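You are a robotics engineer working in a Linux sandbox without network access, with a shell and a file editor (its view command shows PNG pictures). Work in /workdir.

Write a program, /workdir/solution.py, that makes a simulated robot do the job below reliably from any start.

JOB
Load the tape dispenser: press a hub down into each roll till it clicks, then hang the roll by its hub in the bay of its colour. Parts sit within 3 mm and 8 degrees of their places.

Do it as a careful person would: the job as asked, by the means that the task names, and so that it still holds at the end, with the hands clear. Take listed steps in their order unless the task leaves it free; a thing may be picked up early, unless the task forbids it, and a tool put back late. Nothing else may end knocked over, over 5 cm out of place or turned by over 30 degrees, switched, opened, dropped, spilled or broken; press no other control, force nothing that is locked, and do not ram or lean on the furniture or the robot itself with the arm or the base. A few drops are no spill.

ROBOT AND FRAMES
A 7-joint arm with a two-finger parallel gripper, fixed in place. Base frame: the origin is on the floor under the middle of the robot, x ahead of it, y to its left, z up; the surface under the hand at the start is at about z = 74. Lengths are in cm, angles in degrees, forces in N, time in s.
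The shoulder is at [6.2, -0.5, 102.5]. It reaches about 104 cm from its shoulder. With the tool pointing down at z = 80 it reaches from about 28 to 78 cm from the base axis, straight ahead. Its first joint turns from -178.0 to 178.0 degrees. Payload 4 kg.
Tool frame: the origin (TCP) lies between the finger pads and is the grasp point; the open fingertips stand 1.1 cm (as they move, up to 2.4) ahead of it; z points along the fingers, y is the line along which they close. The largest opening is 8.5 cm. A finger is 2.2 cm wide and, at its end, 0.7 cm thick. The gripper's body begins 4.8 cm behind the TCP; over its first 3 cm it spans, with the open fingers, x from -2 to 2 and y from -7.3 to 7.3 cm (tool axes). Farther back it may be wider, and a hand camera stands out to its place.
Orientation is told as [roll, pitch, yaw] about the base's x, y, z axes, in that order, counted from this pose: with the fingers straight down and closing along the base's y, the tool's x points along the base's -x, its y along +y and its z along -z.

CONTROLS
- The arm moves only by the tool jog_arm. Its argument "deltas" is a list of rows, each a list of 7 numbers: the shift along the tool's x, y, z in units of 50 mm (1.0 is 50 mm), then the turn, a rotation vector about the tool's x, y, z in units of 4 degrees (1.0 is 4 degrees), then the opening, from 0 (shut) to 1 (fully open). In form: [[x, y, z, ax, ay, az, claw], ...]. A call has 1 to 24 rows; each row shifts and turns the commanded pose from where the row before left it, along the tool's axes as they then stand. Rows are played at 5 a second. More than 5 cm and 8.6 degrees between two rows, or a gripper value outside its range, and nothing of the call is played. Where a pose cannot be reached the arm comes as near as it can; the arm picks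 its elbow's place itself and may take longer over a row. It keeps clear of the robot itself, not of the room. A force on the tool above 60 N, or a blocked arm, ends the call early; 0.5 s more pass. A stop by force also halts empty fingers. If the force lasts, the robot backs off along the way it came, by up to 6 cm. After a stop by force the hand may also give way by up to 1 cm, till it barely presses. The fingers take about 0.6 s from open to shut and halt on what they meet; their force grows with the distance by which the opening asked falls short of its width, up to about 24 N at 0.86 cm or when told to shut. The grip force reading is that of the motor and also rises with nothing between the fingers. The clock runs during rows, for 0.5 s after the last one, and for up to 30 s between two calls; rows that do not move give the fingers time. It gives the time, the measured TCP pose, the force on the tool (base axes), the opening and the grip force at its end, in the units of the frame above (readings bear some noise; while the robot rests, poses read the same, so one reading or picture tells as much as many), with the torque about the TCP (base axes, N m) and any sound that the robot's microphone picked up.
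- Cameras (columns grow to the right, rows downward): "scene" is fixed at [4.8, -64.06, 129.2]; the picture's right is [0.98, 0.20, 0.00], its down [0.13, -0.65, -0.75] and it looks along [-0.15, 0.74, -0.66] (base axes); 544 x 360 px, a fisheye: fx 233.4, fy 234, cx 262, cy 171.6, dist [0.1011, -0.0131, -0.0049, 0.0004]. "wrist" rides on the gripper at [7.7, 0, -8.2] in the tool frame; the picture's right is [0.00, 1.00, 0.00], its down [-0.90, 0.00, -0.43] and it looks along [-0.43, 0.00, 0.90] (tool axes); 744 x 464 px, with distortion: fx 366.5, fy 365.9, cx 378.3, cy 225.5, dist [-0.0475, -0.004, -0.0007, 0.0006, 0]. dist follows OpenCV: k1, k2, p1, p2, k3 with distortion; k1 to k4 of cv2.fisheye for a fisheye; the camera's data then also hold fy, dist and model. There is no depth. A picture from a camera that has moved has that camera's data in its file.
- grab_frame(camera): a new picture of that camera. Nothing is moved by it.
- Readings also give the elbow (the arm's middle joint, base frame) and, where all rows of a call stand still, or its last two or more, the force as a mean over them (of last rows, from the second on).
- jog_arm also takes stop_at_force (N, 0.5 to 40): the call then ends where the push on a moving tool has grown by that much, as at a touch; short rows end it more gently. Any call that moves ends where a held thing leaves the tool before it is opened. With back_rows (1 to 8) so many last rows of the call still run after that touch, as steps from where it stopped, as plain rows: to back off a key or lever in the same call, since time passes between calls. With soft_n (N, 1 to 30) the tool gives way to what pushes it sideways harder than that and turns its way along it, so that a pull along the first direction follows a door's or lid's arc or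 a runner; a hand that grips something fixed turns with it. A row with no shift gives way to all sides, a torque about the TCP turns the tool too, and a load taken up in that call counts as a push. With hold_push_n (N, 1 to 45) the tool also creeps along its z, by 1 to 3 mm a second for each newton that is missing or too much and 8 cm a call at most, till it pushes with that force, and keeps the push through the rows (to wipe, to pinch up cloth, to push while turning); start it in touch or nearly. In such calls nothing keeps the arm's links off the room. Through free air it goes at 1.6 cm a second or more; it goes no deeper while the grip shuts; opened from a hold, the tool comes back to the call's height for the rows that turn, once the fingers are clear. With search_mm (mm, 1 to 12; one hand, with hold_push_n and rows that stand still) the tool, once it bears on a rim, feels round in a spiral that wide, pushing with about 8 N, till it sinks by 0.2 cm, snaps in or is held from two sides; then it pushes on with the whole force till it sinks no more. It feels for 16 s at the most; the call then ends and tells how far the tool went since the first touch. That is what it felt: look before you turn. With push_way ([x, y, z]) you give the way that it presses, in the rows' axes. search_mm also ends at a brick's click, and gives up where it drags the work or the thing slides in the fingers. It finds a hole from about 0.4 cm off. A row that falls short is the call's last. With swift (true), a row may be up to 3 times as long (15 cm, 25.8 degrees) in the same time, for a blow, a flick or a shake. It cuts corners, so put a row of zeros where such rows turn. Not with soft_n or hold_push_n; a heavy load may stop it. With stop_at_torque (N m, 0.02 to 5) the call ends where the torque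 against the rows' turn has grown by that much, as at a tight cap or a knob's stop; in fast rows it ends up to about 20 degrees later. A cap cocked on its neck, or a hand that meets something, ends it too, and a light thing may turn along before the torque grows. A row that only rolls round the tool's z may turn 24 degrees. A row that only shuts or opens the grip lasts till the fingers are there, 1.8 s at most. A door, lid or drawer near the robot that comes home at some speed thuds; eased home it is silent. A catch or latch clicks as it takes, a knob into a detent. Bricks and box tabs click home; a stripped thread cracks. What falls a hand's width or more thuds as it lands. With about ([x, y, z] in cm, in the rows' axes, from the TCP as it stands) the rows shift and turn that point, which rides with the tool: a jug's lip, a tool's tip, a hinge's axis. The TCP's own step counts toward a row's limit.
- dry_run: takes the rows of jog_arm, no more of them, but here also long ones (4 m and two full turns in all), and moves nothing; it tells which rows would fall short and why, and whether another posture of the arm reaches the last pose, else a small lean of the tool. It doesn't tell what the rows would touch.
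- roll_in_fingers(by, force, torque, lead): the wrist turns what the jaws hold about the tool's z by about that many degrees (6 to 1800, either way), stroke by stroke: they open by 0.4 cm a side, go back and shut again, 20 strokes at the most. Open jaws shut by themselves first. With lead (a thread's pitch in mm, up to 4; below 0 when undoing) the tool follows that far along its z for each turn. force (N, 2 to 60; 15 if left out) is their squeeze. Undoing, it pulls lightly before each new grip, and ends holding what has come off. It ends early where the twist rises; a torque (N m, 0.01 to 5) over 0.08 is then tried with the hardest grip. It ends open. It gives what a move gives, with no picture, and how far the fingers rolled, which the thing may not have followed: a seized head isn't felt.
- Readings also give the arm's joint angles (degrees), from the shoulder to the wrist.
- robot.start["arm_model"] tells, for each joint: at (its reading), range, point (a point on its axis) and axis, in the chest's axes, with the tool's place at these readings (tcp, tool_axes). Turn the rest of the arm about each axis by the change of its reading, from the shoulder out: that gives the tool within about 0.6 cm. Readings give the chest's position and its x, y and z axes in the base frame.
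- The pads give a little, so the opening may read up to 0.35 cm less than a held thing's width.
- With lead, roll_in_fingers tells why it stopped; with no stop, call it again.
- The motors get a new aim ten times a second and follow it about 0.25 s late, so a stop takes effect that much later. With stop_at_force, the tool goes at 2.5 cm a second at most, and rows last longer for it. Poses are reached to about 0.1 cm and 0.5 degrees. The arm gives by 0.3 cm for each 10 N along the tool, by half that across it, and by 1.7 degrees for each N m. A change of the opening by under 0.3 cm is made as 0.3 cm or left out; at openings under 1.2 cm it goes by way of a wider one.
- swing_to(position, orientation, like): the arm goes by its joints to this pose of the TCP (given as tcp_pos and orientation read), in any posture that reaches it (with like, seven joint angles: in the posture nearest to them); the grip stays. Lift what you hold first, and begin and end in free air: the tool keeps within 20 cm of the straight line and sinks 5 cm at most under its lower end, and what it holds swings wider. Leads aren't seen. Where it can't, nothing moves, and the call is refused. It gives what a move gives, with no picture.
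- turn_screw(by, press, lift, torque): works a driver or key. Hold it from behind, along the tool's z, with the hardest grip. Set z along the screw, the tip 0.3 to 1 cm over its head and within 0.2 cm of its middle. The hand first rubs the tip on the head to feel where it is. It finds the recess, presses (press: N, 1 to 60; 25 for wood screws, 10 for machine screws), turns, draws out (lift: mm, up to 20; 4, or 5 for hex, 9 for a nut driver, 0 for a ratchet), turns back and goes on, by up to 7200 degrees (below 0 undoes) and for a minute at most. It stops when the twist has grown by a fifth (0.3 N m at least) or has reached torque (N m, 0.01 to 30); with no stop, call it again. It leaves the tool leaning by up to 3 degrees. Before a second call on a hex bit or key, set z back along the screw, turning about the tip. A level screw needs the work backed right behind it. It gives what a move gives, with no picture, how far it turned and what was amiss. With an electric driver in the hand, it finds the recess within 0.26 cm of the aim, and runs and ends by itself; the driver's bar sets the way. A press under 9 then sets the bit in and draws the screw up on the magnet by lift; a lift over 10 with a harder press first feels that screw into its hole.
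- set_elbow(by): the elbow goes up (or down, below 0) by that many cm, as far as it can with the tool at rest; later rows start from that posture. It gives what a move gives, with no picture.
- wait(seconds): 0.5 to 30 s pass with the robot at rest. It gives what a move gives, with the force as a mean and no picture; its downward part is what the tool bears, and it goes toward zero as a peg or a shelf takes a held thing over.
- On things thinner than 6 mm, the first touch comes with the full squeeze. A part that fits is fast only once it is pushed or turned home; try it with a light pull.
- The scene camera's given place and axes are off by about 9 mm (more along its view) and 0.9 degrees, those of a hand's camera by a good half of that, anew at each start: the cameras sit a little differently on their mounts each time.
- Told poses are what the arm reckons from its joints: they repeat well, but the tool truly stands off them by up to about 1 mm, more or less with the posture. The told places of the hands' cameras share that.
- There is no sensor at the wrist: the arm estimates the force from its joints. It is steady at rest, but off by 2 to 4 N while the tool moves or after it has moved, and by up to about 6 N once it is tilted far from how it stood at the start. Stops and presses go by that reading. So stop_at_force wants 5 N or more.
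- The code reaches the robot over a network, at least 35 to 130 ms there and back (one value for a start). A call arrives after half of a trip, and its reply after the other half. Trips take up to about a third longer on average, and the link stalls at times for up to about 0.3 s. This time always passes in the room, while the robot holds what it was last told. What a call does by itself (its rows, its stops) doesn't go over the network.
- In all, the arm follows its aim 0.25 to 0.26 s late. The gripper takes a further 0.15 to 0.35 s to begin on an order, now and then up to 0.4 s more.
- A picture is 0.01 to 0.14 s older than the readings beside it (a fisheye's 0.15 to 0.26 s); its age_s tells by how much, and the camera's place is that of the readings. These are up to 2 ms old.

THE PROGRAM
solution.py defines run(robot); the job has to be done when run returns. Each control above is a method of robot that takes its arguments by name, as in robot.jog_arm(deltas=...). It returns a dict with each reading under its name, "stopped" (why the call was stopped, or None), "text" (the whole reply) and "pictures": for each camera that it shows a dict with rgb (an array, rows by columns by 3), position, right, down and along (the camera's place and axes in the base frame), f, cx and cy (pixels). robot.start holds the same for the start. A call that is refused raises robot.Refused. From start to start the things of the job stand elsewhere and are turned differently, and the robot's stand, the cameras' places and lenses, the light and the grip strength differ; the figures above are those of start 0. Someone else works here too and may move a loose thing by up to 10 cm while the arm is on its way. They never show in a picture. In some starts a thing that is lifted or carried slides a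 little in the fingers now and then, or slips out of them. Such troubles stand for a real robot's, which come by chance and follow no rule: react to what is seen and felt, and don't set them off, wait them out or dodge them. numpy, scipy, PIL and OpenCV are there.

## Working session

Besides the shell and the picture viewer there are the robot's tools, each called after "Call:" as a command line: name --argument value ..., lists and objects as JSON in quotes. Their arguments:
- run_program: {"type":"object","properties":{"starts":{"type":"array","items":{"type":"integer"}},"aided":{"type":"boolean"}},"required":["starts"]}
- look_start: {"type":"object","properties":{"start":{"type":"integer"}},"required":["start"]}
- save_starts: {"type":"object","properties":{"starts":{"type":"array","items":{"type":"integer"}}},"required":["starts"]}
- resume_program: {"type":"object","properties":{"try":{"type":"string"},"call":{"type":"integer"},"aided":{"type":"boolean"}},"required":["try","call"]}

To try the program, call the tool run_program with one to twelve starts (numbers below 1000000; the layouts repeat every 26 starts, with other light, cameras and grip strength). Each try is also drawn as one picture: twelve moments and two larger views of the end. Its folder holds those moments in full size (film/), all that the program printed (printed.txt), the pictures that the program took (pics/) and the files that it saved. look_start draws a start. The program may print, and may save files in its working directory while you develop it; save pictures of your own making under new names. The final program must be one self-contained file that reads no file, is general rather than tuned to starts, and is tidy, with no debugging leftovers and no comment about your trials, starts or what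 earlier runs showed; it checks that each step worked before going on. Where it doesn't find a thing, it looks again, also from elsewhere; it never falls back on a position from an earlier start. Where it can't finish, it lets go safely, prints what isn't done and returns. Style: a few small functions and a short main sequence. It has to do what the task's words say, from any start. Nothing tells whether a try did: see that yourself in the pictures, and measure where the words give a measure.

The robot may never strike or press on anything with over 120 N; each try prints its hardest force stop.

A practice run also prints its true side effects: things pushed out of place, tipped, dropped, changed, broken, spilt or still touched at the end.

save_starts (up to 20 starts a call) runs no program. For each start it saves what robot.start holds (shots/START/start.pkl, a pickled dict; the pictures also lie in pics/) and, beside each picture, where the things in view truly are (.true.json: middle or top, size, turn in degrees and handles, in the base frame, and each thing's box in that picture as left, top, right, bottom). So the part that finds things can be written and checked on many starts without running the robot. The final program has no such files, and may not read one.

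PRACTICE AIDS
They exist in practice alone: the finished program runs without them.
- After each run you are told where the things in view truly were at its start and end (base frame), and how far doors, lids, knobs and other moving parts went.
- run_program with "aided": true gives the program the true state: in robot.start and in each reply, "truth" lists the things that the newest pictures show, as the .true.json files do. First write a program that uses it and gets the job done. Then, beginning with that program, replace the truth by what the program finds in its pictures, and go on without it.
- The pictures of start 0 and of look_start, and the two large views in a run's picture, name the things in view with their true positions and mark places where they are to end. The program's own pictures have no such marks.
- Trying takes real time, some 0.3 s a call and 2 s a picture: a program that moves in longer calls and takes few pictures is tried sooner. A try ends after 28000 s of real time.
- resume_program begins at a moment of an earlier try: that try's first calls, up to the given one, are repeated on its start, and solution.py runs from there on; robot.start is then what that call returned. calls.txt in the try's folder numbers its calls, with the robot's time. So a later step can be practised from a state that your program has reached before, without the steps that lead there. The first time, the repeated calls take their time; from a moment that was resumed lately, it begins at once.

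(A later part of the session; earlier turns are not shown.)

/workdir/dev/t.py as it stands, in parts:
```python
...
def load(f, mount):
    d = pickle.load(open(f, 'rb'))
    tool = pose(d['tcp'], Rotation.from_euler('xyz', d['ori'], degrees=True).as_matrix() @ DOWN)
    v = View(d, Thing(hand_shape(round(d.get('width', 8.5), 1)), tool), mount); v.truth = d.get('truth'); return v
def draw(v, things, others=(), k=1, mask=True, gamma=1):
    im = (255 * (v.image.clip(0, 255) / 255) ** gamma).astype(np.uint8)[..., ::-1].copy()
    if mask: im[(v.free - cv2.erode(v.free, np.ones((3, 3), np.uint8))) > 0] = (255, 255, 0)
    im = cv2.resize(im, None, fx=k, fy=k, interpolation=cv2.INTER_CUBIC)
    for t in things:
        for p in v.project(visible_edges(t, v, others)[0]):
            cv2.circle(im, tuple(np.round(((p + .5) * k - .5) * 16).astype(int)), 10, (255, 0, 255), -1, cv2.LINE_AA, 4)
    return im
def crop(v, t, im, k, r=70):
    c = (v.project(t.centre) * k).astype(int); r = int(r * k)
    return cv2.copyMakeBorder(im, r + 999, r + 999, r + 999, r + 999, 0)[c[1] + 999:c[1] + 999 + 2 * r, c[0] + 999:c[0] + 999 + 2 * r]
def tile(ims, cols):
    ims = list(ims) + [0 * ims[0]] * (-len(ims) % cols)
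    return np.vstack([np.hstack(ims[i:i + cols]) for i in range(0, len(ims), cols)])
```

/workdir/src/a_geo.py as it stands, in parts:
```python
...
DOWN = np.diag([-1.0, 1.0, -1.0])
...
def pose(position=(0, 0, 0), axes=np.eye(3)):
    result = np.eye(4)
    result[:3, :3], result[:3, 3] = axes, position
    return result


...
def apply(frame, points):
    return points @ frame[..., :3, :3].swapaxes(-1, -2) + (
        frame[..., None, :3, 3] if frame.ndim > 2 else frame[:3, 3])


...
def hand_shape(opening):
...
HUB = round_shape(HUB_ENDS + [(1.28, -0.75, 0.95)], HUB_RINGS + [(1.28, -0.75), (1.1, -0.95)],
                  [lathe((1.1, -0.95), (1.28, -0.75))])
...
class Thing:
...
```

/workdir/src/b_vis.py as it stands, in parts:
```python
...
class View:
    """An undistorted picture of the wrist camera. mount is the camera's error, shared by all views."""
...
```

```bash
cd /workdir; cat src/e_plan.py src/f_job.py dev/dbg.py mk.sh lg.sh
```

```text
# ---------------------------------------------------------------- choosing grips

HOVER = 7.0
SPINS = np.array([pose(axes=axes) for axes in headings(10)])
ROOM_MERIT = np.array([-np.inf, -2.5, 0, 1, 1.5, 1.7, 1.7, 1.7])


def grip(lean, across, depth, width, height):
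    """A thing's pose in the tool frame.

    Its axis leans from the back of the hand towards the camera. The point at that height on its
    axis lies across from the middle of the pads and by depth behind the fingertips.
    """
    axes = turn((180 - lean) * Y)
    return pose((across, 0, fingertip(width) - depth) - height * axes[:, 2], axes)


class Handling:
    """One way to take a thing: its width there, the opening of the fingers, and the grips to choose from."""

    def __init__(self, width, opening, grips):
        self.width, self.opening, self.grips = width, opening, np.array(grips)
        self.points = np.vstack([skin(hand_shape(width)), skin(hand_shape(opening))])


def hub_handling(width, play, heights, leans, acrosses, depth):
    """All such grips in which the pads keep off the wider parts of the hub."""
    wider = skin(HUB, 0.3)[abs(skin(HUB, 0.3)[:, 1]) > width / 2 + 0.02]
    grips = [grip(lean, across, depth, width, height) for height, lean, across in grid(heights, leans, acrosses)]
    inside = [(abs(x) < 1.3) & (z < fingertip(width) + 0.2) for x, _, z in (apply(g, wider).T for g in grips)]
    return Handling(width, width + play, [g for g, hit in zip(grips, inside) if not hit.any()])


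BY_FLANGE = Handling(3.1, 4.3, [grip(lean, -across * np.clip(lean / 20, -1, 1), 0.6, 3.1, 1.1)
                                for lean in range(-40, 81, 10) for across in (0.45, 0.15)])
STEEP = (-120, -100, -80, -60, 60, 70, 80, 90, 100, 110, 120, 135)
ANY_HUB_HOLD = [hub_handling(3.1, 1.0, [1.1], STEEP, (-0.6, 0, 0.6), 0.55),
                hub_handling(2.6, 1.0, [0, -0.4], STEEP, (-0.7, 0, 0.7), 0.5),
                hub_handling(0.8, 0.9, [-1.95, 1.95], STEEP, (-0.7, 0.7), 0.4),
                Handling(4.5, 5.4, [pose((across, 0, fingertip(4.5) - 0.45), turn(side * X))
                                    for across, side in grid((-0.6, 0, 0.6), (-90, 90))])]
RIM_GRIPS = [grip(lean, 0, 1.0, 5.6, 1.1 * abs(np.sin(np.radians(lean))) + np.cos(np.radians(lean)) - 0.55)
             for lean in (-50, -40, -20, 20, 40, 50, 60, 70, 80)]
BY_RIM = Handling(5.6, 7.0, RIM_GRIPS + [g @ OVER for g in RIM_GRIPS])
ON_FLANGE = Handling(1.6, 1.6, [grip(lean, -1.1 * np.sign(lean), 0, 1.6, 1.25) for lean in (-20, -10, 10, 20, 30, 40)])


def raised(tools, by):
    """The tool poses lifted as steeply as the fingers can go without moving along their closing line."""
    closing, result = tools[..., :3, 1], tools.copy()
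    result[..., :3, 3] += by * unit(Z - closing * closing[..., 2:])
    return result


class Choice:
    """For each grip and each frame of a round thing: the best tool pose, the posture above it, and their merit."""

    def __init__(self, arm, relief, frames, grips, points):
        tools = np.array(frames)[None, :, None] @ SPINS @ inv(grips)[:, None, None]
        merit, joints = np.full(tools.shape[:3], -np.inf), np.zeros(tools.shape[:3] + (7,))
        usable = (tools[..., 2, 2] < -0.1) & (abs(tools[..., 2, 1]) < 0.45) & arm.may_reach(tools)
        merit[usable] = ROOM_MERIT[[relief.hand_room(np.array([t, raised(t, 2)]), points).min() for t in tools[usable]]]
        usable = np.isfinite(merit)
        if usable.any():
            joints[usable], ease = arm.postures(tools[usable], raised(tools[usable], HOVER))
            merit[usable] += ease - 3 * abs(tools[usable][:, 2, 1]) - 1.3 * tools[usable][:, 2, 0] ** 4
        best = *np.indices(merit.shape[:2]), merit.argmax(2)
        self.merit, self.tool, self.joints = merit[best], tools[best], joints[best]


class Move:
    """The best way to take a thing with one handling and to set it down in one of the goal frames."""

    def __init__(self, scene, thing, handling, goals, bonus=0, target=None):
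        self.thing, self.handling, self.target, self.merit = thing, handling, target, -np.inf
        picks = Choice(scene.arm, scene.relief(thing), [thing.frame], handling.grips, handling.points)
        best = [i for i in np.argsort(-picks.merit[:, 0])[:12] if np.isfinite(picks.merit[i, 0])]
        if best and len(goals):
            places = Choice(scene.arm, scene.relief(thing, target), goals, handling.grips[best], handling.points)
            merit = picks.merit[best] + places.merit + bonus
            i, j = np.unravel_index(merit.argmax(), merit.shape)
            self.merit, self.grip, self.goal = merit[i, j], handling.grips[best[i]], goals[j]
            self.pick, self.above_pick, self.above_goal = picks.tool[best[i], 0], picks.joints[best[i], 0], places.joints[i, j]


def best_move(moves):
    return max(moves, key=lambda move: move.merit)


def resting_places(scene, thing):
    """Frames in which a thing can be set down in the open, and how handy each is for taking it up again."""
    relief = scene.relief(thing)
    spots = apply(scene.fixtures["mat"].frame, grid(np.arange(-22, 0, 3), np.arange(-24, 25, 3), [0.6]))
    spots = spots[relief.room(spots + 4.2 * Z) >= 6]
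    spots = spots[np.argsort(norm(spots[:, :2] - (58, 0), axis=1))[:24:2]]
    if thing.shape is HUB:
        frames = np.array([pose(spot + 1.45 * Z, tipped(heading, 81)) for spot in spots for heading in range(90, 271, 45)])
        return frames, Choice(scene.arm, relief, frames, BY_FLANGE.grips[-5:-4], BY_FLANGE.points).merit[0]
    holes = [roll.frame for roll in rolls_on(scene.fixtures["roll block"]) if relief.room(roll.centre) > 1]
    frames = [shifted(hole, 0.1 * Z) @ side for hole in holes for side in (np.eye(4), OVER)]
    if thing.shape is LOADED_ROLL:
        frames += [pose(spot + 2.25 * Z, axes) for spot in spots[:3] for tilt in (28, 152) for axes in headings(90, tilt)]
    return np.array(frames), 2.0 * (np.arange(len(frames)) < 2 * len(holes))
# ---------------------------------------------------------------- the job

def lower(arm, tool, force=8):
    """Comes down to a tool pose, feeling for the last part of the way. Returns by how much it fell short."""
    if arm.slide(raised(tool, 3.2), 0.5, 12):
        arm.slide(tool, 0.15, force)
    return arm.tool[2, 3] - tool[2, 3]


def fetch(scene, move):
    """Takes a thing up and brings it above its goal."""
    arm, thing, handling = scene.arm, move.thing, move.handling
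    arm.fingers(handling.opening)
    arm.travel(move.above_pick, scene.relief())
    before = thing.frame
    scene.confirm(thing, arm.look())
    if lower(arm, thing.frame @ inv(before) @ move.pick) > 0.3:
        raise Setback("the fingers met something")
    arm.fingers(max(handling.width - 1.1, 0))
    arm.held = Thing(thing.shape, move.grip)
    arm.slide(raised(arm.ordered, HOVER), 0.8)
    scene.lifted = thing
    arm.travel(move.above_goal, scene.relief())


def locate_held(scene, view):
    """Measures how the held thing sits in the fingers, and returns it as it stands in the room."""
    arm = scene.arm
    found = best_fit([Thing(arm.held.shape, arm.tool @ arm.held.frame)], [view], [view.hand], FREE, (14, 10, 6, 4, 3, 2, 2))
    if found.share < 0.4:
        raise Setback("the held thing is not where it should be")
    arm.held.frame = inv(arm.tool) @ found.frame
    return found


def aligned(arm, goal):
    """The tool pose nearest to the present one that brings the held thing to the goal, in any spin about its axis."""
    axis = (arm.tool @ arm.held.frame)[:3, 2]
    axes = turn(unit(np.cross(axis, goal[:3, 2])) * angle(axis, goal[:3, 2])) @ arm.tool[:3, :3]
    return pose(goal[:3, 3] - axes @ arm.held.frame[:3, 3], axes)


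def let_go(scene, opening):
    arm, thing = scene.arm, scene.lifted
    thing.frame, arm.held, scene.lifted = arm.tool @ arm.held.frame, None, None
    arm.fingers(opening)
    arm.slide(raised(arm.ordered, HOVER), 1.0)


def insert_hub(scene, hub, rolls):
    scene.examine(hub)
    move = best_move(Move(scene, hub, BY_FLANGE, [shifted(roll.frame, Z)], norm(roll.centre[:2]) / 15 - 5, roll) for roll in rolls)
    if move.merit < 2.8:
        goals, bonus = resting_places(scene, hub)
        aside = best_move(Move(scene, hub, handling, goals, bonus - 3.5 - 0.3 * i) for i, handling in enumerate(ANY_HUB_HOLD))
        if aside.merit > move.merit:
            fetch(scene, aside)
            lower(scene.arm, aligned(scene.arm, aside.goal))
            return let_go(scene, aside.handling.opening)
    if move.merit == -np.inf:
        raise Setback("no grip")
    fetch(scene, move)
    arm, roll = scene.arm, move.target
    view = arm.look()
    scene.confirm(roll, view, [locate_held(scene, view)])
    tool = aligned(arm, roll.frame)
    lowest = apply(tool, BY_FLANGE.points[BY_FLANGE.points[:, 2] > 0])[:, 2].min()
    short = lower(arm, shifted(tool, (roll.centre[2] + 0.95 + 0.2 - lowest) * Z))
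    let_go(scene, BY_FLANGE.opening)
    scene.hubs.remove(hub)
    roll.shape = LOADED_ROLL
    press_hub(scene, roll)


def press_hub(scene, roll):
    arm = scene.arm
    choice = Choice(arm, scene.relief(roll), [roll.frame], ON_FLANGE.grips, ON_FLANGE.points)
    index = choice.merit.argmax()
    arm.fingers(ON_FLANGE.opening)
    arm.travel(choice.joints[index, 0], scene.relief())
    before = roll.frame
    scene.confirm(roll, arm.look())
    tool = roll.frame @ inv(before) @ choice.tool[index, 0]
    lower(arm, tool, 6)
    arm.slide(shifted(tool, -1.8 * Z), 0.08, 30)
    arm.slide(raised(tool, HOVER), 1.0)
    scene.confirm(roll, arm.look())


def hang_roll(scene, name):
    arm, roll, dispenser = scene.arm, scene.rolls[name], scene.fixtures["dispenser"]
    seats = [pose(SEAT + scene.bays[name] * X, tipped(heading, 90)) for heading in (0, 180)]
    move = Move(scene, roll, BY_RIM, dispenser.frame @ seats, (1, 0))
    if move.merit == -np.inf:
        raise Setback("no grip")
    fetch(scene, move)
    view, before = arm.look(), dispenser.frame
    scene.confirm(dispenser, view, [locate_held(scene, view)])
    short = lower(arm, aligned(arm, dispenser.frame @ inv(before) @ move.goal))
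    let_go(scene, BY_RIM.opening)
    scene.confirm(roll, arm.look(), freedom=FREE)


def run(robot):
    scene = Scene(Arm(robot))
    scene.survey(0)
    while bare := [roll for roll in scene.rolls.values() if roll.shape is ROLL]:
        insert_hub(scene, scene.hubs[0], bare)
    for name in ("green", "red", "blue", "cream"):
        hang_roll(scene, name)

# ---- debugging wrappers (not part of the final program)
import pickle, time, traceback
np.set_printoptions(suppress=True, linewidth=200, precision=2, legacy='1.25')
LOG = open('log.txt', 'w'); STATE = dict(n=0, t=0, truth=None, view=None)
def log(*a): print(f"[{STATE['t']:.0f}]", *a, file=LOG, flush=True)
class Spy:
    def __init__(self, robot): self._r = robot; self.start = robot.start; self.Refused = robot.Refused; self.calls = 0
    def __getattr__(self, name):
        def call(**k):
            r = getattr(self._r, name)(**k); self.calls += 1; STATE['t'] = r.get('time', STATE['t'])
            if name == 'grab_frame':
                STATE['truth'] = r.get('truth'); STATE['pic'] = r['pictures'][k['camera']]
            elif name == 'jog_arm' or r['stopped']:
                extra = {a: b for a, b in r.items() if a not in ('time', 'tcp_pos', 'orientation', 'force', 'moment', 'gripper_width', 'grasp_force', 'joint angles', 'elbow', 'chest position', 'chest axes', 'text', 'pictures', 'truth', 'mean force') and b and 'joints allow' not in a and not a.startswith('stopped in')}
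                if r['stopped']: extra['stopped'] = r['stopped'][:60]
                log(f'  #{self.calls}', name[:3], len(k.get('deltas', [])), k.get('stop_at_force', ''), r['tcp_pos'], 'F', r['force'], 'w', r['gripper_width'], extra or '')
            return r
        return call
_look = Arm.look
def look(self):
    v = _look(self); v.n = STATE['n']; STATE['n'] += 1; v.truth = STATE['truth']
    d = dict(STATE['pic']); d.update(truth=v.truth, tcp=self.reply['tcp_pos'], ori=self.reply['orientation'], width=self.opening, mount=self.mount.copy())
    d['rgb'] = cv2.imencode('.png', d['rgb'])[1]
    pickle.dump(d, open(f'v{v.n:03}.pk', 'wb')); log('look', v.n, f'#{self.robot.calls}', self.joints.round()); return v
Arm.look = look
NAMES = {id(s): n for n, s in list(globals().items()) if isinstance(s, Shape)}
_best_fit = best_fit
def best_fit(guesses, views, others, *a, **k):
    first = guesses[0].frame.copy() if guesses else None
    t = _best_fit(guesses, views, others, *a, **k); v = views[-1]; STATE['k'] = STATE.get('k', 0) + 1
    near = [np.array(u['centre']) for u in (v.truth or []) if 'centre' in u]
    log('fit', NAMES[id(t.shape)], 'view', v.n, f'share {t.share:.2f}', t.centre, t.axis, 'moved', t.centre - first[:3, 3], f'{angle(t.axis, first[:3, 2]):.1f}', ('err', min((t.centre - p for p in near), key=norm)) if near else '')
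    if len(views) < 3:
        im = np.ascontiguousarray(v.image.clip(0, 255).astype(np.uint8)[..., ::-1])
        for p in v.project(visible_edges(t, v, others)[0]): cv2.circle(im, tuple(np.round(p * 16).astype(int)), 9, (255, 0, 255), -1, cv2.LINE_AA, 4)
        cv2.putText(im, f'{NAMES[id(t.shape)]} {t.share:.2f}', (4, 40), 0, .6, (0, 255, 255), 1)
        cv2.imwrite(f"f{v.n:03}_{STATE['k']}.jpg", im)
    return t
def traced(name):
    f = globals()[name]
    def g(*a, **k):
        log('>', name, *[x for x in a if isinstance(x, (str, int, float, np.integer))])
        r = f(*a, **k)
        if isinstance(r, (float, bool)): log('<', name, round(r, 2))
        return r
    globals()[name] = g
for _n in ('insert_hub', 'press_hub', 'hang_roll', 'fetch', 'lower', 'let_go', 'put_back', 'set_aside', 'recover', 'relay', 'check'):
    if _n in globals(): traced(_n)
_init = Setback.__init__
def init(self, *a): _init(self, *a); log('SETBACK', *a)
Setback.__init__ = init
_move = Move.__init__
def move(self, scene, thing, handling, *a, **k):
    _move(self, scene, thing, handling, *a, **k)
    if self.merit > -99: log(f"move w{handling.width} merit {self.merit:.1f} lean {np.degrees(np.arctan2(self.grip[0, 2], -self.grip[2, 2])):.0f}", self.goal[:3, 3], self.goal[:3, 2])
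Move.__init__ = move
_slide = Arm.slide
def slide(self, goal, *a, **k):
    r = _slide(self, goal, *a, **k); log('     off', (self.tool - goal)[:3, 3], f'{np.degrees(Rotation.from_matrix(self.tool[:3, :3] @ goal[:3, :3].T).magnitude()):.1f}'); return r
Arm.slide = slide
_run = run
def run(robot):
    try: _run(Spy(robot))
    except Exception as e:
        log(traceback.format_exc()); print('EXC', repr(e))
#!/bin/bash
cd /workdir; if [ "$1" = final ]; then cat src/*.py > solution.py; else cat src/*.py dev/dbg.py "$@" > solution.py; fi; python -m py_compile solution.py
#!/bin/bash
# lg.sh dir [from-pattern] : compact log
sed -e "s/\"joints allow[^]]*\]//" -e "s/'mean force': \[[^]]*\],* *//" -e 's/{, */{/; s/, *}/}/; s/{}//' -e "s/array//g" -e "s/  */ /g" "$1/log.txt" | cut -c1-${W:-200}
```

```bash
cd /workdir; W=230 ./lg.sh runs/011_start128 | grep -v "^\[.*look" | tail -n 75
```

```text
[348] #133 jog 22 8 [65.54, -23.94, 77.13] F [0.4, -0.6, 1.4] w 4.32 
[348] off [-0.04 -0.07 -0.01] 0.2
[348] < lower -0.01
[349] #134 jog 2 [65.53, -23.93, 77.12] F [0.4, -0.7, 1.4] w 3.04 
[352] #135 jog 9 [65.29, -23.58, 84.07] F [1.9, -1.0, -1.0] w 3.04 
[352] off [-0.11 -0.06 -0.06] 0.2
[360] fit HUB view 34 share 0.67 [67.35 28.75 85.13] [-0.02 -0.01 1. ] moved [-0.09 -0.04 -0.02] 1.2 ('err', ([-0.05, 0.05, 0.03]))
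[360] fit ROLL view 34 share 0.62 [67.46 28.78 77.16] [0. 0. 1.] moved [-0.02 -0.01 0. ] 0.0 ('err', ([-0.04, -0.02, 0.06]))
[360] > lower
[362] #139 jog 8 12 [66.28, 28.15, 83.34] F [0.6, -0.5, -2.4] w 3.04 
[362] off [-0.02 0.06 -0.05] 0.4
[367] #140 jog 22 8 [66.24, 28.1, 80.1] F [-0.6, 0.8, -0.9] w 3.04 
[367] off [-0.06 0.01 -0.09] 0.3
[367] < lower -0.09
[367] > let_go 4.3
[368] #141 jog 2 [66.24, 28.1, 80.1] F [-0.5, 0.7, -0.7] w 4.32 
[370] #142 jog 7 [66.23, 28.06, 87.06] F [-0.2, 0.9, -0.2] w 4.32 
[370] off [-0.08 -0.03 -0.13] 0.3
[370] > press_hub
[372] #143 jog 2 [66.25, 28.09, 87.08] F [-0.2, 0.9, -0.3] w 1.59 
[381] fit LOADED_ROLL view 35 share 0.87 [67.45 28.74 77.16] [0. 0. 1.] moved [-0.02 -0.03 0. ] 0.0 ('err', ([ 0.05, -0.06, 0.06]))
[381] > lower 6
[383] #148 jog 8 12 [68.02, 29.13, 84.13] F [-0.4, -0.2, 2.0] w 1.59 
[383] off [-0. 0.06 -0.04] 0.2
[388] #149 jog 22 6 [67.9, 29.07, 81.08] F [-0.9, -0.5, 2.7] w 1.59 
[388] off [-0.12 -0. 0.11] 0.1
[388] < lower 0.11
[393] #150 jog 23 30 [68.03, 29.12, 80.9] F [-7.6, -4.3, 24.3] w 1.65 {'heard': 'snap'}
[393] off [0.01 0.05 1.73] 0.1
[396] #151 jog 9 [68.0, 29.05, 87.99] F [1.1, 0.6, 0.5] w 1.59 
[396] off [-0.02 -0.02 0.02] 0.1
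[396] fit LOADED_ROLL view 36 share 0.82 [67.49 28.76 77.16] [0. 0. 1.] moved [0.05 0.02 0. ] 0.0 ('err', ([-0.01, -0.04, 0.06]))
[396] > hang_roll green
[396] move w5.6 merit 4.2 lean -40 [74.59 1.98 78.78] [-0.09 -1. 0. ]
[396] > fetch
[398] #153 jog 2 [67.96, 29.05, 87.92] F [1.2, 0.6, 0.5] w 7.05 
[402] fit LOADED_ROLL view 37 share 0.83 [67.5 28.86 77.16] [-0. 0. 1.] moved [ 0.01 0.1 -0. ] 0.0 ('err', ([0. , 0.06, 0.06]))
[402] > lower
[405] #156 jog 8 12 [67.22, 29.35, 82.05] F [-0.8, 1.0, -0.5] w 7.05 
[405] off [ 0.04 -0.04 0.02] 0.2
[410] #157 jog 22 8 [67.28, 29.35, 78.92] F [-1.6, 0.7, -1.3] w 7.05 
[410] off [ 0.1 -0.04 0.09] 0.1
[410] < lower 0.09
[411] #158 jog 2 [67.28, 29.35, 78.94] F [-1.3, 0.8, -0.4] w 5.51 
[412] #159 jog 9 [67.26, 29.37, 82.54] F [0.7, 1.1, -0.7] w 4.55 {'stopped': 'stopped in row 5: the held thing left the tool; the commande'}
[412] SETBACK the thing is not in the fingers
[412] Traceback (most recent call last):
 File "solution.py", line 1071, in run
 try: _run(Spy(robot))
 ~~~~^^^^^^^^^^^^
 File "solution.py", line 1007, in run
 hang_roll(scene, name)
 ~~~~~~~~~^^^^^^^^^^^^^
 File "solution.py", line 1051, in g
 r = f(*a, **k)
 File "solution.py", line 993, in hang_roll
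 fetch(scene, move)
 ~~~~~^^^^^^^^^^^^^
 File "solution.py", line 1051, in g
 r = f(*a, **k)
 File "solution.py", line 918, in fetch
 arm.slide(raised(arm.ordered, HOVER), 0.8)
 ~~~~~~~~~^^^^^^^^^^^^^^^^^^^^^^^^^^^^^^^^^
 File "solution.py", line 1067, in slide
 r = _slide(self, goal, *a, **k); log(' off', (self.tool - goal)[:3, 3], f'{np.degrees(Rotation.from_matrix(self.tool[:3, :3] @ goal[:3, :3].T).magnitude()):.1f}'); return r
 File "solution.py", line 508, in slide
 self.play(rows[first:first + 24], **({"stop_at_force": force} if force else ))
 ~~~~~~~~~^^^^^^^^^^^^^^^^^^^^^^^^^^^^^^^^^^^^^^^^^^^^^^^^^^^^^^^^^^^^^^^^^^^^^^^
 File "solution.py", line 499, in play
 self.note(self.robot.jog_arm(deltas=[[*map(float, row), min(self.asked / 8.5, 1.0)] for row in rows], **options))
 ~~~~~~~~~^^^^^^^^^^^^^^^^^^^^^^^^^^^^^^^^^^^^^^^^^^^^^^^^^^^^^^^^^^^^^^^^^^^^^^^^^^^^^^^^^^^^^^^^^^^^^^^^^^^^^^^^
 File "solution.py", line 496, in note
 raise Setback("the thing is not in the fingers")
<run_path>.Setback: the thing is not in the fingers
```

```bash
cd /workdir; W=200 ./lg.sh runs/011_start129 | tail -n 22; echo; W=200 ./lg.sh runs/011_start121 | tail -n 12; ls runs/011_start129
```

```text
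[96] #35 jog 2 [68.59, -13.12, 77.98] F [0.2, -0.5, 3.3] w 3.04 
[98] #36 jog 9 [68.18, -13.0, 85.02] F [1.1, -0.6, -0.4] w 3.04 
[98] off [0. 0.11 0.12] 0.2
[108] look 13 #40 [ 60. 51. 0. 125. -41. -67. 3.]
[108] fit HUB view 13 share 0.00 [52.33 40.85 85.14] [-0. 0. 1.] moved [0. 0. 0.] 0.0 ('err', ([-0.17, -0.05, 0.34]))
[108] SETBACK the held thing is not where it should be
[108] Traceback (most recent call last):
 File "solution.py", line 1071, in run
 try: _run(Spy(robot))
 ~~~~^^^^^^^^^^^^
 File "solution.py", line 1005, in run
 insert_hub(scene, scene.hubs[0], bare)
 ~~~~~~~~~~^^^^^^^^^^^^^^^^^^^^^^^^^^^^
 File "solution.py", line 1051, in g
 r = f(*a, **k)
 File "solution.py", line 962, in insert_hub
 scene.confirm(roll, view, [locate_held(scene, view)])
 ~~~~~~~~~~~^^^^^^^^^^^^^
 File "solution.py", line 928, in locate_held
 raise Setback("the held thing is not where it should be")
<run_path>.Setback: the held thing is not where it should be


 File "solution.py", line 1005, in run
 insert_hub(scene, scene.hubs[0], bare)
 ~~~~~~~~~~^^^^^^^^^^^^^^^^^^^^^^^^^^^^
 File "solution.py", line 1051, in g
 r = f(*a, **k)
 File "solution.py", line 948, in insert_hub
 scene.examine(hub)
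 ~~~~~~~~~~~~~^^^^^
 File "solution.py", line 786, in examine
 raise Setback("a hub is not where it seemed to be")
<run_path>.Setback: a hub is not where it seemed to be

calls.txt
f011_10.jpg
f012_11.jpg
f013_12.jpg
film
film.png
log.txt
pics
printed.txt
solution.py
v000.pk
v001.pk
v002.pk
v003.pk
v004.pk
v005.pk
v006.pk
v007.pk
v008.pk
v009.pk
v010.pk
v011.pk
v012.pk
v013.pk
```

View /workdir/runs/011_start129/f013_12.jpg

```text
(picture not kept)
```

```bash
cd /workdir; ls runs/011_start128 | tr '\n' ' '; ls runs/011_start128/film; cat runs/011_start128/printed.txt; W=200 ./lg.sh runs/011_start121 | grep -B12 SETBACK; for s in 128 121; do W=200 ./lg.sh runs/011_start$s | grep -A1 -B2 "jog 23 30\|heard"; done; cat dev/t.py
```

```text
calls.txt f011_10.jpg f012_11.jpg f013_12.jpg f013_13.jpg f014_14.jpg f015_15.jpg f017_16.jpg f018_17.jpg f020_18.jpg f021_19.jpg f022_20.jpg f022_21.jpg f023_22.jpg f024_23.jpg f026_24.jpg f027_25.jpg f028_26.jpg f028_27.jpg f029_28.jpg f030_29.jpg f032_30.jpg f033_31.jpg f034_32.jpg f034_33.jpg f035_34.jpg f036_35.jpg f037_36.jpg film film.png log.txt pics printed.txt solution.py v000.pk v001.pk v002.pk v003.pk v004.pk v005.pk v006.pk v007.pk v008.pk v009.pk v010.pk v011.pk v012.pk v013.pk v014.pk v015.pk v016.pk v017.pk v018.pk v019.pk v020.pk v021.pk v022.pk v023.pk v024.pk v025.pk v026.pk v027.pk v028.pk v029.pk v030.pk v031.pk v032.pk v033.pk v034.pk v035.pk v036.pk v037.pk 00_0s.png
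01_17s.png
02_40s.png
03_84s.png
04_106s.png
05_127s.png
06_165s.png
07_202s.png
08_237s.png
09_300s.png
10_357s.png
11_412s.png
EXC Setback('the thing is not in the fingers')
[398] off [-0.07 -0.08 0.11] 0.3
[398] < lower 0.11
[403] #139 jog 23 30 [70.33, 25.59, 80.87] F [-8.8, -4.6, 22.9] w 1.66 {'heard': 'snap'}
[403] off [0.05 0.01 1.7 ] 0.3
[406] #140 jog 9 [70.31, 25.54, 88.02] F [0.2, -0.6, -2.3] w 1.66 
[406] off [ 0.03 -0.04 0.05] 0.3
[406] look 33 #141 [21. 53. -0. 54. 1. 63. -2.]
[406] fit LOADED_ROLL view 33 share 0.87 [69.72 25.36 77.15] [-0. 0. 1.] moved [ 0.06 0.01 -0. ] 0.0 ('err', ([ 0.02, -0.04, 0.05]))
[406] > insert_hub
[410] look 34 #143 [-40. 30. 2. 98. -8. 30. 15.]
[412] look 35 #145 [-32. 35. 0. 103. 0. 20. -0.]
[412] fit HUB view 35 share 0.50 [ 54.29 -33.76 75.77] [0.93 0.35 0.11] moved [0.04 0.05 0.54] 164.9 ('err', ([ 0.09, -0.46, 0.37]))
[412] SETBACK a hub is not where it seemed to be
[127] off [-0.08 -0.03 0.13] 0.3
[127] < lower 0.13
[133] #49 jog 23 30 [68.86, 38.28, 80.91] F [-5.7, -6.1, 22.0] w 1.68 {'heard': 'snap'}
[133] off [0.03 0.03 1.74] 0.5
--
[248] off [0.1 0.09 0.28] 0.4
[248] < lower 0.28
[253] #94 jog 23 30 [77.38, 36.96, 80.99] F [-7.2, -3.3, 17.9] w 1.65 {'heard': 'snap'}
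[253] off [0.25 0.16 1.75] 1.0
--
[317] off [0.12 0.11 0.26] 0.4
[317] < lower 0.26
[322] #121 jog 23 30 [76.91, 28.1, 81.2] F [-2.8, -2.6, 22.0] w 1.65 
[322] off [0.29 0.19 1.95] 1.2
[324] #122 jog 9 [76.51, 27.94, 88.04] F [-0.8, -0.8, 0.1] w 1.59 {'heard': 'snap'}
[324] off [-0.11 0.03 -0.01] 0.2
--
[388] off [-0.12 -0. 0.11] 0.1
[388] < lower 0.11
[393] #150 jog 23 30 [68.03, 29.12, 80.9] F [-7.6, -4.3, 24.3] w 1.65 {'heard': 'snap'}
[393] off [0.01 0.05 1.73] 0.1
[130] off [-0.04 -0.03 0.1 ] 0.3
[130] < lower 0.1
[135] #48 jog 23 30 [70.21, 34.84, 80.89] F [-4.7, -5.0, 20.1] w 1.66 {'heard': 'snap'}
[135] off [0.11 0.04 1.72] 0.5
--
[268] off [0.11 0.09 0.24] 0.4
[268] < lower 0.24
[273] #95 jog 23 30 [60.01, 34.36, 80.8] F [-0.8, -0.7, 20.8] w 1.94 {'heard': 'snap'}
[273] off [0.36 0.3 1.63] 1.0
--
[398] off [-0.07 -0.08 0.11] 0.3
[398] < lower 0.11
[403] #139 jog 23 30 [70.33, 25.59, 80.87] F [-8.8, -4.6, 22.9] w 1.66 {'heard': 'snap'}
[403] off [0.05 0.01 1.7 ] 0.3
import pickle, glob, time, sys
exec(''.join(open(f).read() for f in sorted(glob.glob('/workdir/src/*.py'))))
np.set_printoptions(suppress=True, linewidth=200, precision=3)
def load(f, mount):
    d = pickle.load(open(f, 'rb'))
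    tool = pose(d['tcp'], Rotation.from_euler('xyz', d['ori'], degrees=True).as_matrix() @ DOWN)
    v = View(d, Thing(hand_shape(round(d.get('width', 8.5), 1)), tool), mount); v.truth = d.get('truth'); return v
def draw(v, things, others=(), k=1, mask=True, gamma=1):
    im = (255 * (v.image.clip(0, 255) / 255) ** gamma).astype(np.uint8)[..., ::-1].copy()
    if mask: im[(v.free - cv2.erode(v.free, np.ones((3, 3), np.uint8))) > 0] = (255, 255, 0)
    im = cv2.resize(im, None, fx=k, fy=k, interpolation=cv2.INTER_CUBIC)
    for t in things:
        for p in v.project(visible_edges(t, v, others)[0]):
            cv2.circle(im, tuple(np.round(((p + .5) * k - .5) * 16).astype(int)), 10, (255, 0, 255), -1, cv2.LINE_AA, 4)
    return im
def crop(v, t, im, k, r=70):
    c = (v.project(t.centre) * k).astype(int); r = int(r * k)
    return cv2.copyMakeBorder(im, r + 999, r + 999, r + 999, r + 999, 0)[c[1] + 999:c[1] + 999 + 2 * r, c[0] + 999:c[0] + 999 + 2 * r]
def tile(ims, cols):
    ims = list(ims) + [0 * ims[0]] * (-len(ims) % cols)
    return np.vstack([np.hstack(ims[i:i + cols]) for i in range(0, len(ims), cols)])
```

```bash
cd /workdir; cat >> dev/t.py <<'EOF'
def loadv(f, mount=None):
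    d = pickle.load(open(f, 'rb')); d['rgb'] = cv2.imdecode(d['rgb'], 1)
    tool = pose(d['tcp'], Rotation.from_euler('xyz', d['ori'], degrees=True).as_matrix() @ DOWN)
    v = View(d, Thing(hand_shape(round(d.get('width', 8.5), 1)), tool), d['mount'] if mount is None else mount); v.truth = d.get('truth'); return v
EOF
python - <<'EOF'
exec(open('/workdir/dev/t.py').read())
v = loadv('/workdir/runs/011_start129/v013.pk')
print(apply(inv(v.hand.frame), v.eye))
a = cv2.imread('/workdir/runs/011_start128/film/11_412s.png'); b = cv2.imread('/workdir/runs/011_start128/f037_36.jpg'); c = cv2.imread('/workdir/runs/011_start121/'+sorted(f.split('/')[-1] for f in glob.glob('/workdir/runs/011_start121/f035*'))[-1])
print(a.shape)
a = cv2.resize(a, (744, 464))
cv2.imwrite('/tmp/o.jpg', tile([a, b, c], 2))
EOF
```

```text
[ 7.256  0.119 -8.685]
(400, 640, 3)
```

View /tmp/o.jpg

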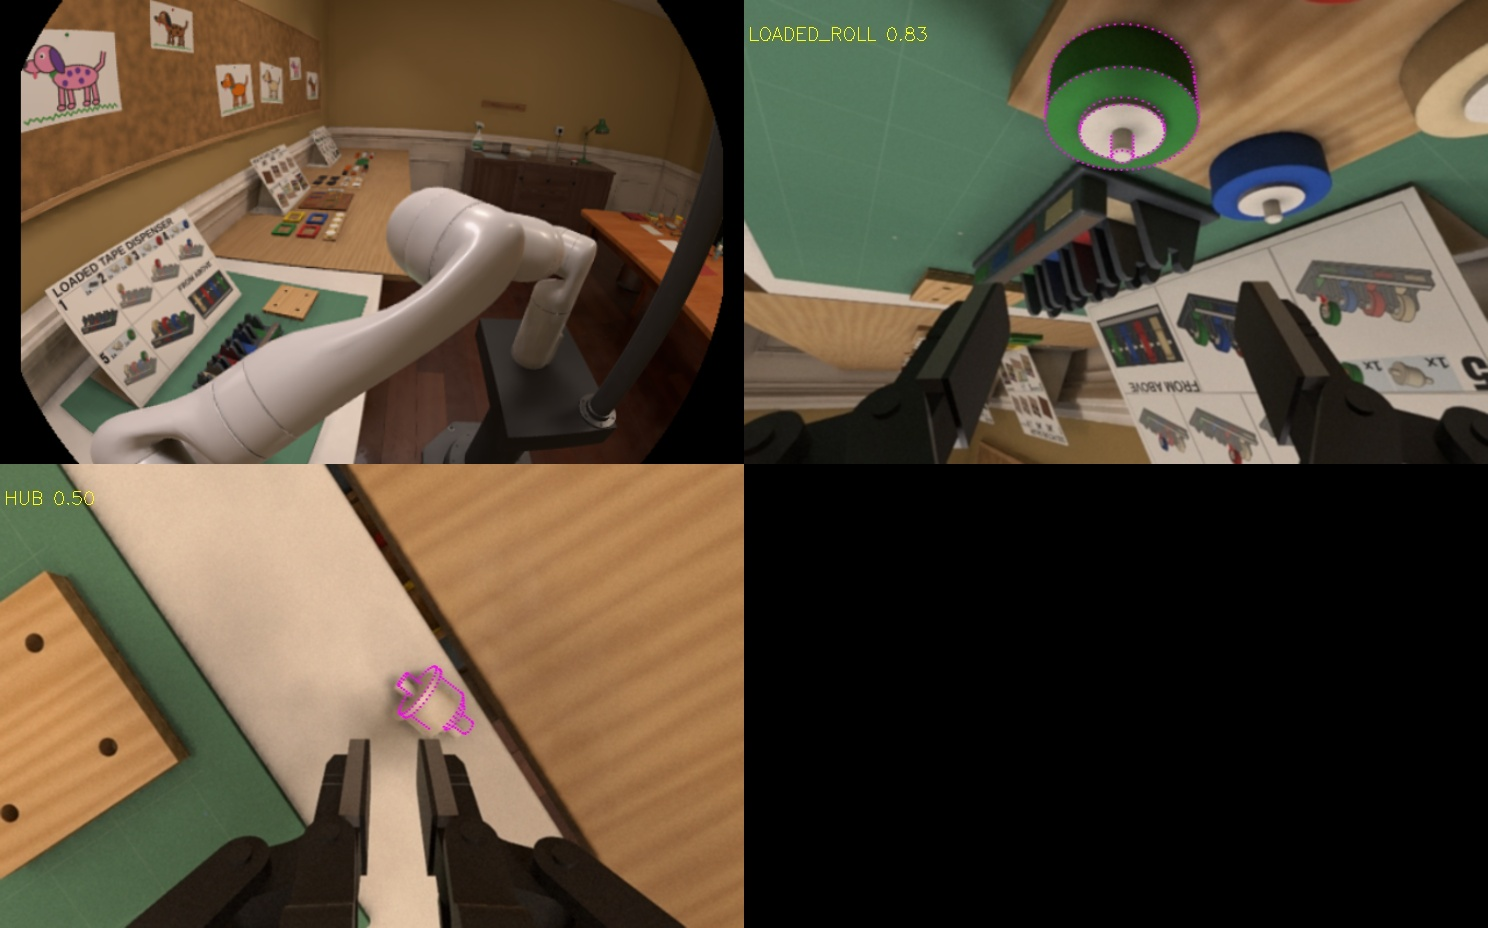

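```bash
cd /workdir; python - <<'EOF'
exec(open('/workdir/dev/t.py').read())
vs = [loadv(f'/workdir/runs/011_start121/v0{i}.pk') for i in (34, 35)]
for u in vs[1].truth:
    if 'hub' in str(u.get('name','')): print(u)
t = Thing(HUB, pose((54.2,-33.3,75.4)))
cv2.imwrite('/tmp/o.png', tile([crop(v, t, draw(v, [], k=4, mask=False), 4, 70) for v in vs], 2))
EOF
```

```text
{'name': 'tape hub', 'centre': [69.6, 34.5, 77.1], 'size': [3.1, 3.1, 4.5], 'yaw': -49.0, 'tilt': 0, 'foot_top_z': [74.9, 79.4]}
{'name': 'tape hub', 'centre': [54.2, -33.3, 75.4], 'size': [3.1, 3.1, 4.5], 'yaw': -114.0, 'tilt': 80, 'foot_top_z': [73.2, 77.5]}
{'name': 'tape hub', 'centre': [60.4, 34.4, 77.1], 'size': [3.1, 3.1, 4.5], 'yaw': -170.0, 'tilt': 0, 'foot_top_z': [74.9, 79.4]}
{'name': 'hub block', 'centre': [65.2, -14.6, 75.3], 'size': [12.0, 12.0, 1.4], 'yaw': -90.0, 'tilt': 0, 'foot_top_z': [74.6, 76.0]}
```

View /tmp/o.png

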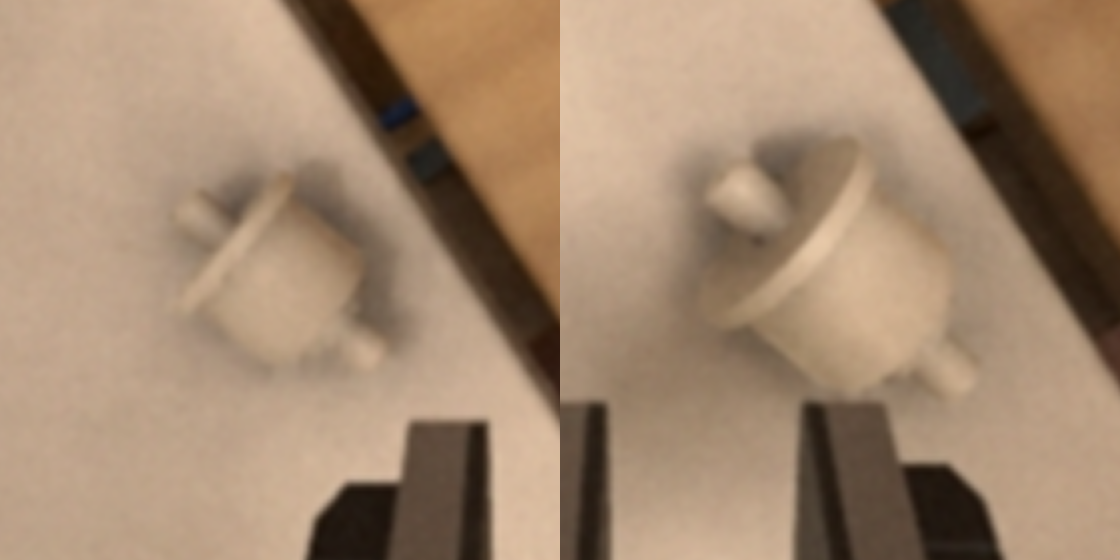

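```bash
cd /workdir; ls shots | tr '\n' ' '; python - <<'EOF'
import json, glob, collections, numpy as np
c = collections.Counter(); names = collections.Counter()
for f in sorted(glob.glob('shots/*/pics/*.true.json')):
    d = json.load(open(f)); d = d if isinstance(d, list) else d.get('things', d)
    for u in d:
        if u['name'] == 'tape hub': c[(u['tilt'], u['centre'][2])] += 1
print(sorted(c.items()))
EOF
cat dev/p6.py dev/p7.py dev/q1.py; ls runs/008_start104
```

```text
0 1 10 11 12 13 14 15 16 17 18 19 2 20 21 22 23 24 25 26 27 3 4 5 52 6 7 8 9 [((0, 77.2), 38), ((75, 76.0), 2), ((76, 76.0), 2), ((77, 76.0), 4), ((79, 75.3), 2), ((80, 75.4), 4), ((80, 76.0), 2), ((81, 75.3), 28), ((81, 75.9), 114), ((86, 75.3), 2), ((90, 75.3), 2), ((95, 76.2), 14), ((95, 76.3), 8), ((96, 76.2), 4), ((96, 76.3), 2), ((102, 75.7), 2), ((107, 76.4), 2)]
exec(open('dev/p2.py').read().split("if __name__=='__main__':\n  for d in sorted(glob.glob('runs/00[78]_start*')):\n    mount")[0])
np.set_printoptions(legacy='1.25')
ims=[]; rng=np.random.default_rng(0)
for d in sorted(glob.glob('runs/00[78]_start*')):
    mount=np.load(f'{d}/mount.npy'); out=[]
    for f in sorted(glob.glob(d+'/h?0.pkl')):
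        vs=[load(f,mount),load(f.replace('0.pkl','1.pkl'),mount)]; v=vs[0]
        hs=[t for t in v.truth if t['name']=='tape hub']
        h=min(hs,key=lambda t:norm(v.project(np.array(t['centre']))-(372,232))); t0=time.time()
        c0=np.array(h['centre'])+np.r_[rng.uniform(-.6,.6,2),0]; c0[2]=77.2 if h['centre'][2]>77 else 75.75
        P=c0+grid(np.arange(-1.2,1.21,.15),np.arange(-1.2,1.21,.15),(-.4,0,.4))
        if c0[2]>77: cs=search(HUB,vs,P,[np.eye(3)],1.3)
        else: cs=search(HUB,vs,P,headings(10,81)+headings(10,103),1.2,10)
        b=best(cs,vs,[],FREE,(4,3,3,2,2,2,2))
        out.append(f"{np.round(b.centre-h['centre'],2)} t{angle(b.axis,Z)-h['tilt']:.0f} {b.share:.2f}#{int(np.argmax([s for _,s in b.all]))}")
        im=crop(v,b,draw(v,[b],k=1.5),1.5,r=56).copy(); cv2.putText(im,f"{d[-3:]} {f[-6]} {b.share:.2f}",(2,12),0,.38,(0,255,255),1); ims.append(im)
    print(d[-3:],' | '.join(out),round(time.time()-t0,1))
cv2.imwrite('pics/m.png',tile(ims,11))
exec(open('dev/t.py').read())
np.set_printoptions(legacy='1.25')
def truth(vs):
    T={}; H=[]
    for v in vs:
        for t in v.truth:
            T[t['name']]=t
            if t['name']=='tape hub' and all(norm(np.subtract(t['centre'],h['centre']))>1 for h in H): H.append(t)
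    return T,H
def yaw(t): return np.degrees(np.arctan2(t.frame[1,0],t.frame[0,0]))
class A: pass
for d in sorted(glob.glob('runs/00[78]_start*')):
    arm=A(); arm.mount=np.eye(4); sc=Scene(arm)
    it=iter([load(f'{d}/s{i}.pkl',arm.mount) for i in range(6)]+[load(f'{d}/r{min(i,len(glob.glob(d+"/r?.pkl"))-1)}.pkl',arm.mount) for i in range(4)])
    vs=[]
    sc.look_from=lambda tools: (vs.append(next(it)),vs[-1])[1]
    t0=time.time(); sc.survey(0); T,H=truth(vs)
    dp=sc.fixtures['dispenser']
    print(d[-3:],round(time.time()-t0,1),{k:round(t.share,2) for k,t in sc.fixtures.items()},(dp.centre-T['tape dispenser']['centre'])[:2].round(2),round((yaw(dp)-T['tape dispenser']['yaw']+180)%360-180,1))
    print('   ',list(sc.bays.values()),[round(norm(r.centre-T[k+' tape roll']['centre']),2) for k,r in sc.rolls.items()],[(round(t.share,2),round(min(norm(t.centre-h['centre']) for h in H),1)) for t in sc.hubs])
    pickle.dump(({k:(t.frame) for k,t in sc.fixtures.items()},{k:t.frame for k,t in sc.rolls.items()},[t.frame for t in sc.hubs]),open(f'{d}/scene.pk','wb'))
exec(open('dev/t.py').read())
np.set_printoptions(legacy='1.25')
SH={'roll block':ROLL_BLOCK,'mat':MAT,'leaflet':LEAFLET,'hub block':HUB_BLOCK,'dispenser':DISPENSER}
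class R: pass
def mk(d):
    r=R(); r.start=pickle.load(open(f"shots/{int(d.split('start')[1])%26}/start.pkl",'rb')); arm=Arm(r); sc=Scene(arm)
    f,ro,h=pickle.load(open(f'{d}/scene.pk','rb'))
    sc.fixtures={k:Thing(SH[k],v) for k,v in f.items()}; sc.rolls={k:Thing(ROLL,v) for k,v in ro.items()}; sc.hubs=[Thing(HUB,v) for v in h]; sc.bays=dict(zip(TINTS,BAYS))
    return arm,sc
def gam(g): return int(round(np.degrees(np.arctan2(g[0,2],-g[2,2]))))
if __name__=='__main__':
  for d in sorted(glob.glob('runs/00[78]_start*')):
    arm,sc=mk(d); t0=time.time(); G=BY_FLANGE.grips
    places={}
    for k,roll in sc.rolls.items():
        places[k]=Choice(arm,sc.relief(roll),[shifted(roll.frame,1.0*Z)],G,BY_FLANGE.points)
    print(d[-3:],'place',round(time.time()-t0,1),{k:''.join('+' if m>1 else 'o' if m>-1 else '-' if m>-9 else '.' for m in c.merit[::2]) for k,c in places.items()})
    for h in sc.hubs[:4]:
        c=Choice(arm,sc.relief(h),[h.frame],G,BY_FLANGE.points)
        print('    ',h.centre.round()[:2],h.axis.round(1),''.join('+' if m>1 else 'o' if m>-1 else '-' if m>-9 else '.' for m in c.merit.reshape(-1,2).max(1)),[(gam(G[(c.merit+p.merit).argmax()]),round((c.merit+p.merit).max(),1)) for k,p in places.items() if np.isfinite((c.merit+p.merit).max())])
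calls.txt
d0.pkl
film
film.png
h00.pkl
h01.pkl
h10.pkl
h11.pkl
h20.pkl
h21.pkl
h30.pkl
h31.pkl
mount.npy
pics
printed.txt
r0.pkl
r1.pkl
r2.pkl
r3.pkl
s0.pkl
s1.pkl
s2.pkl
s3.pkl
s4.pkl
s5.pkl
scene.pk
solution.py
```

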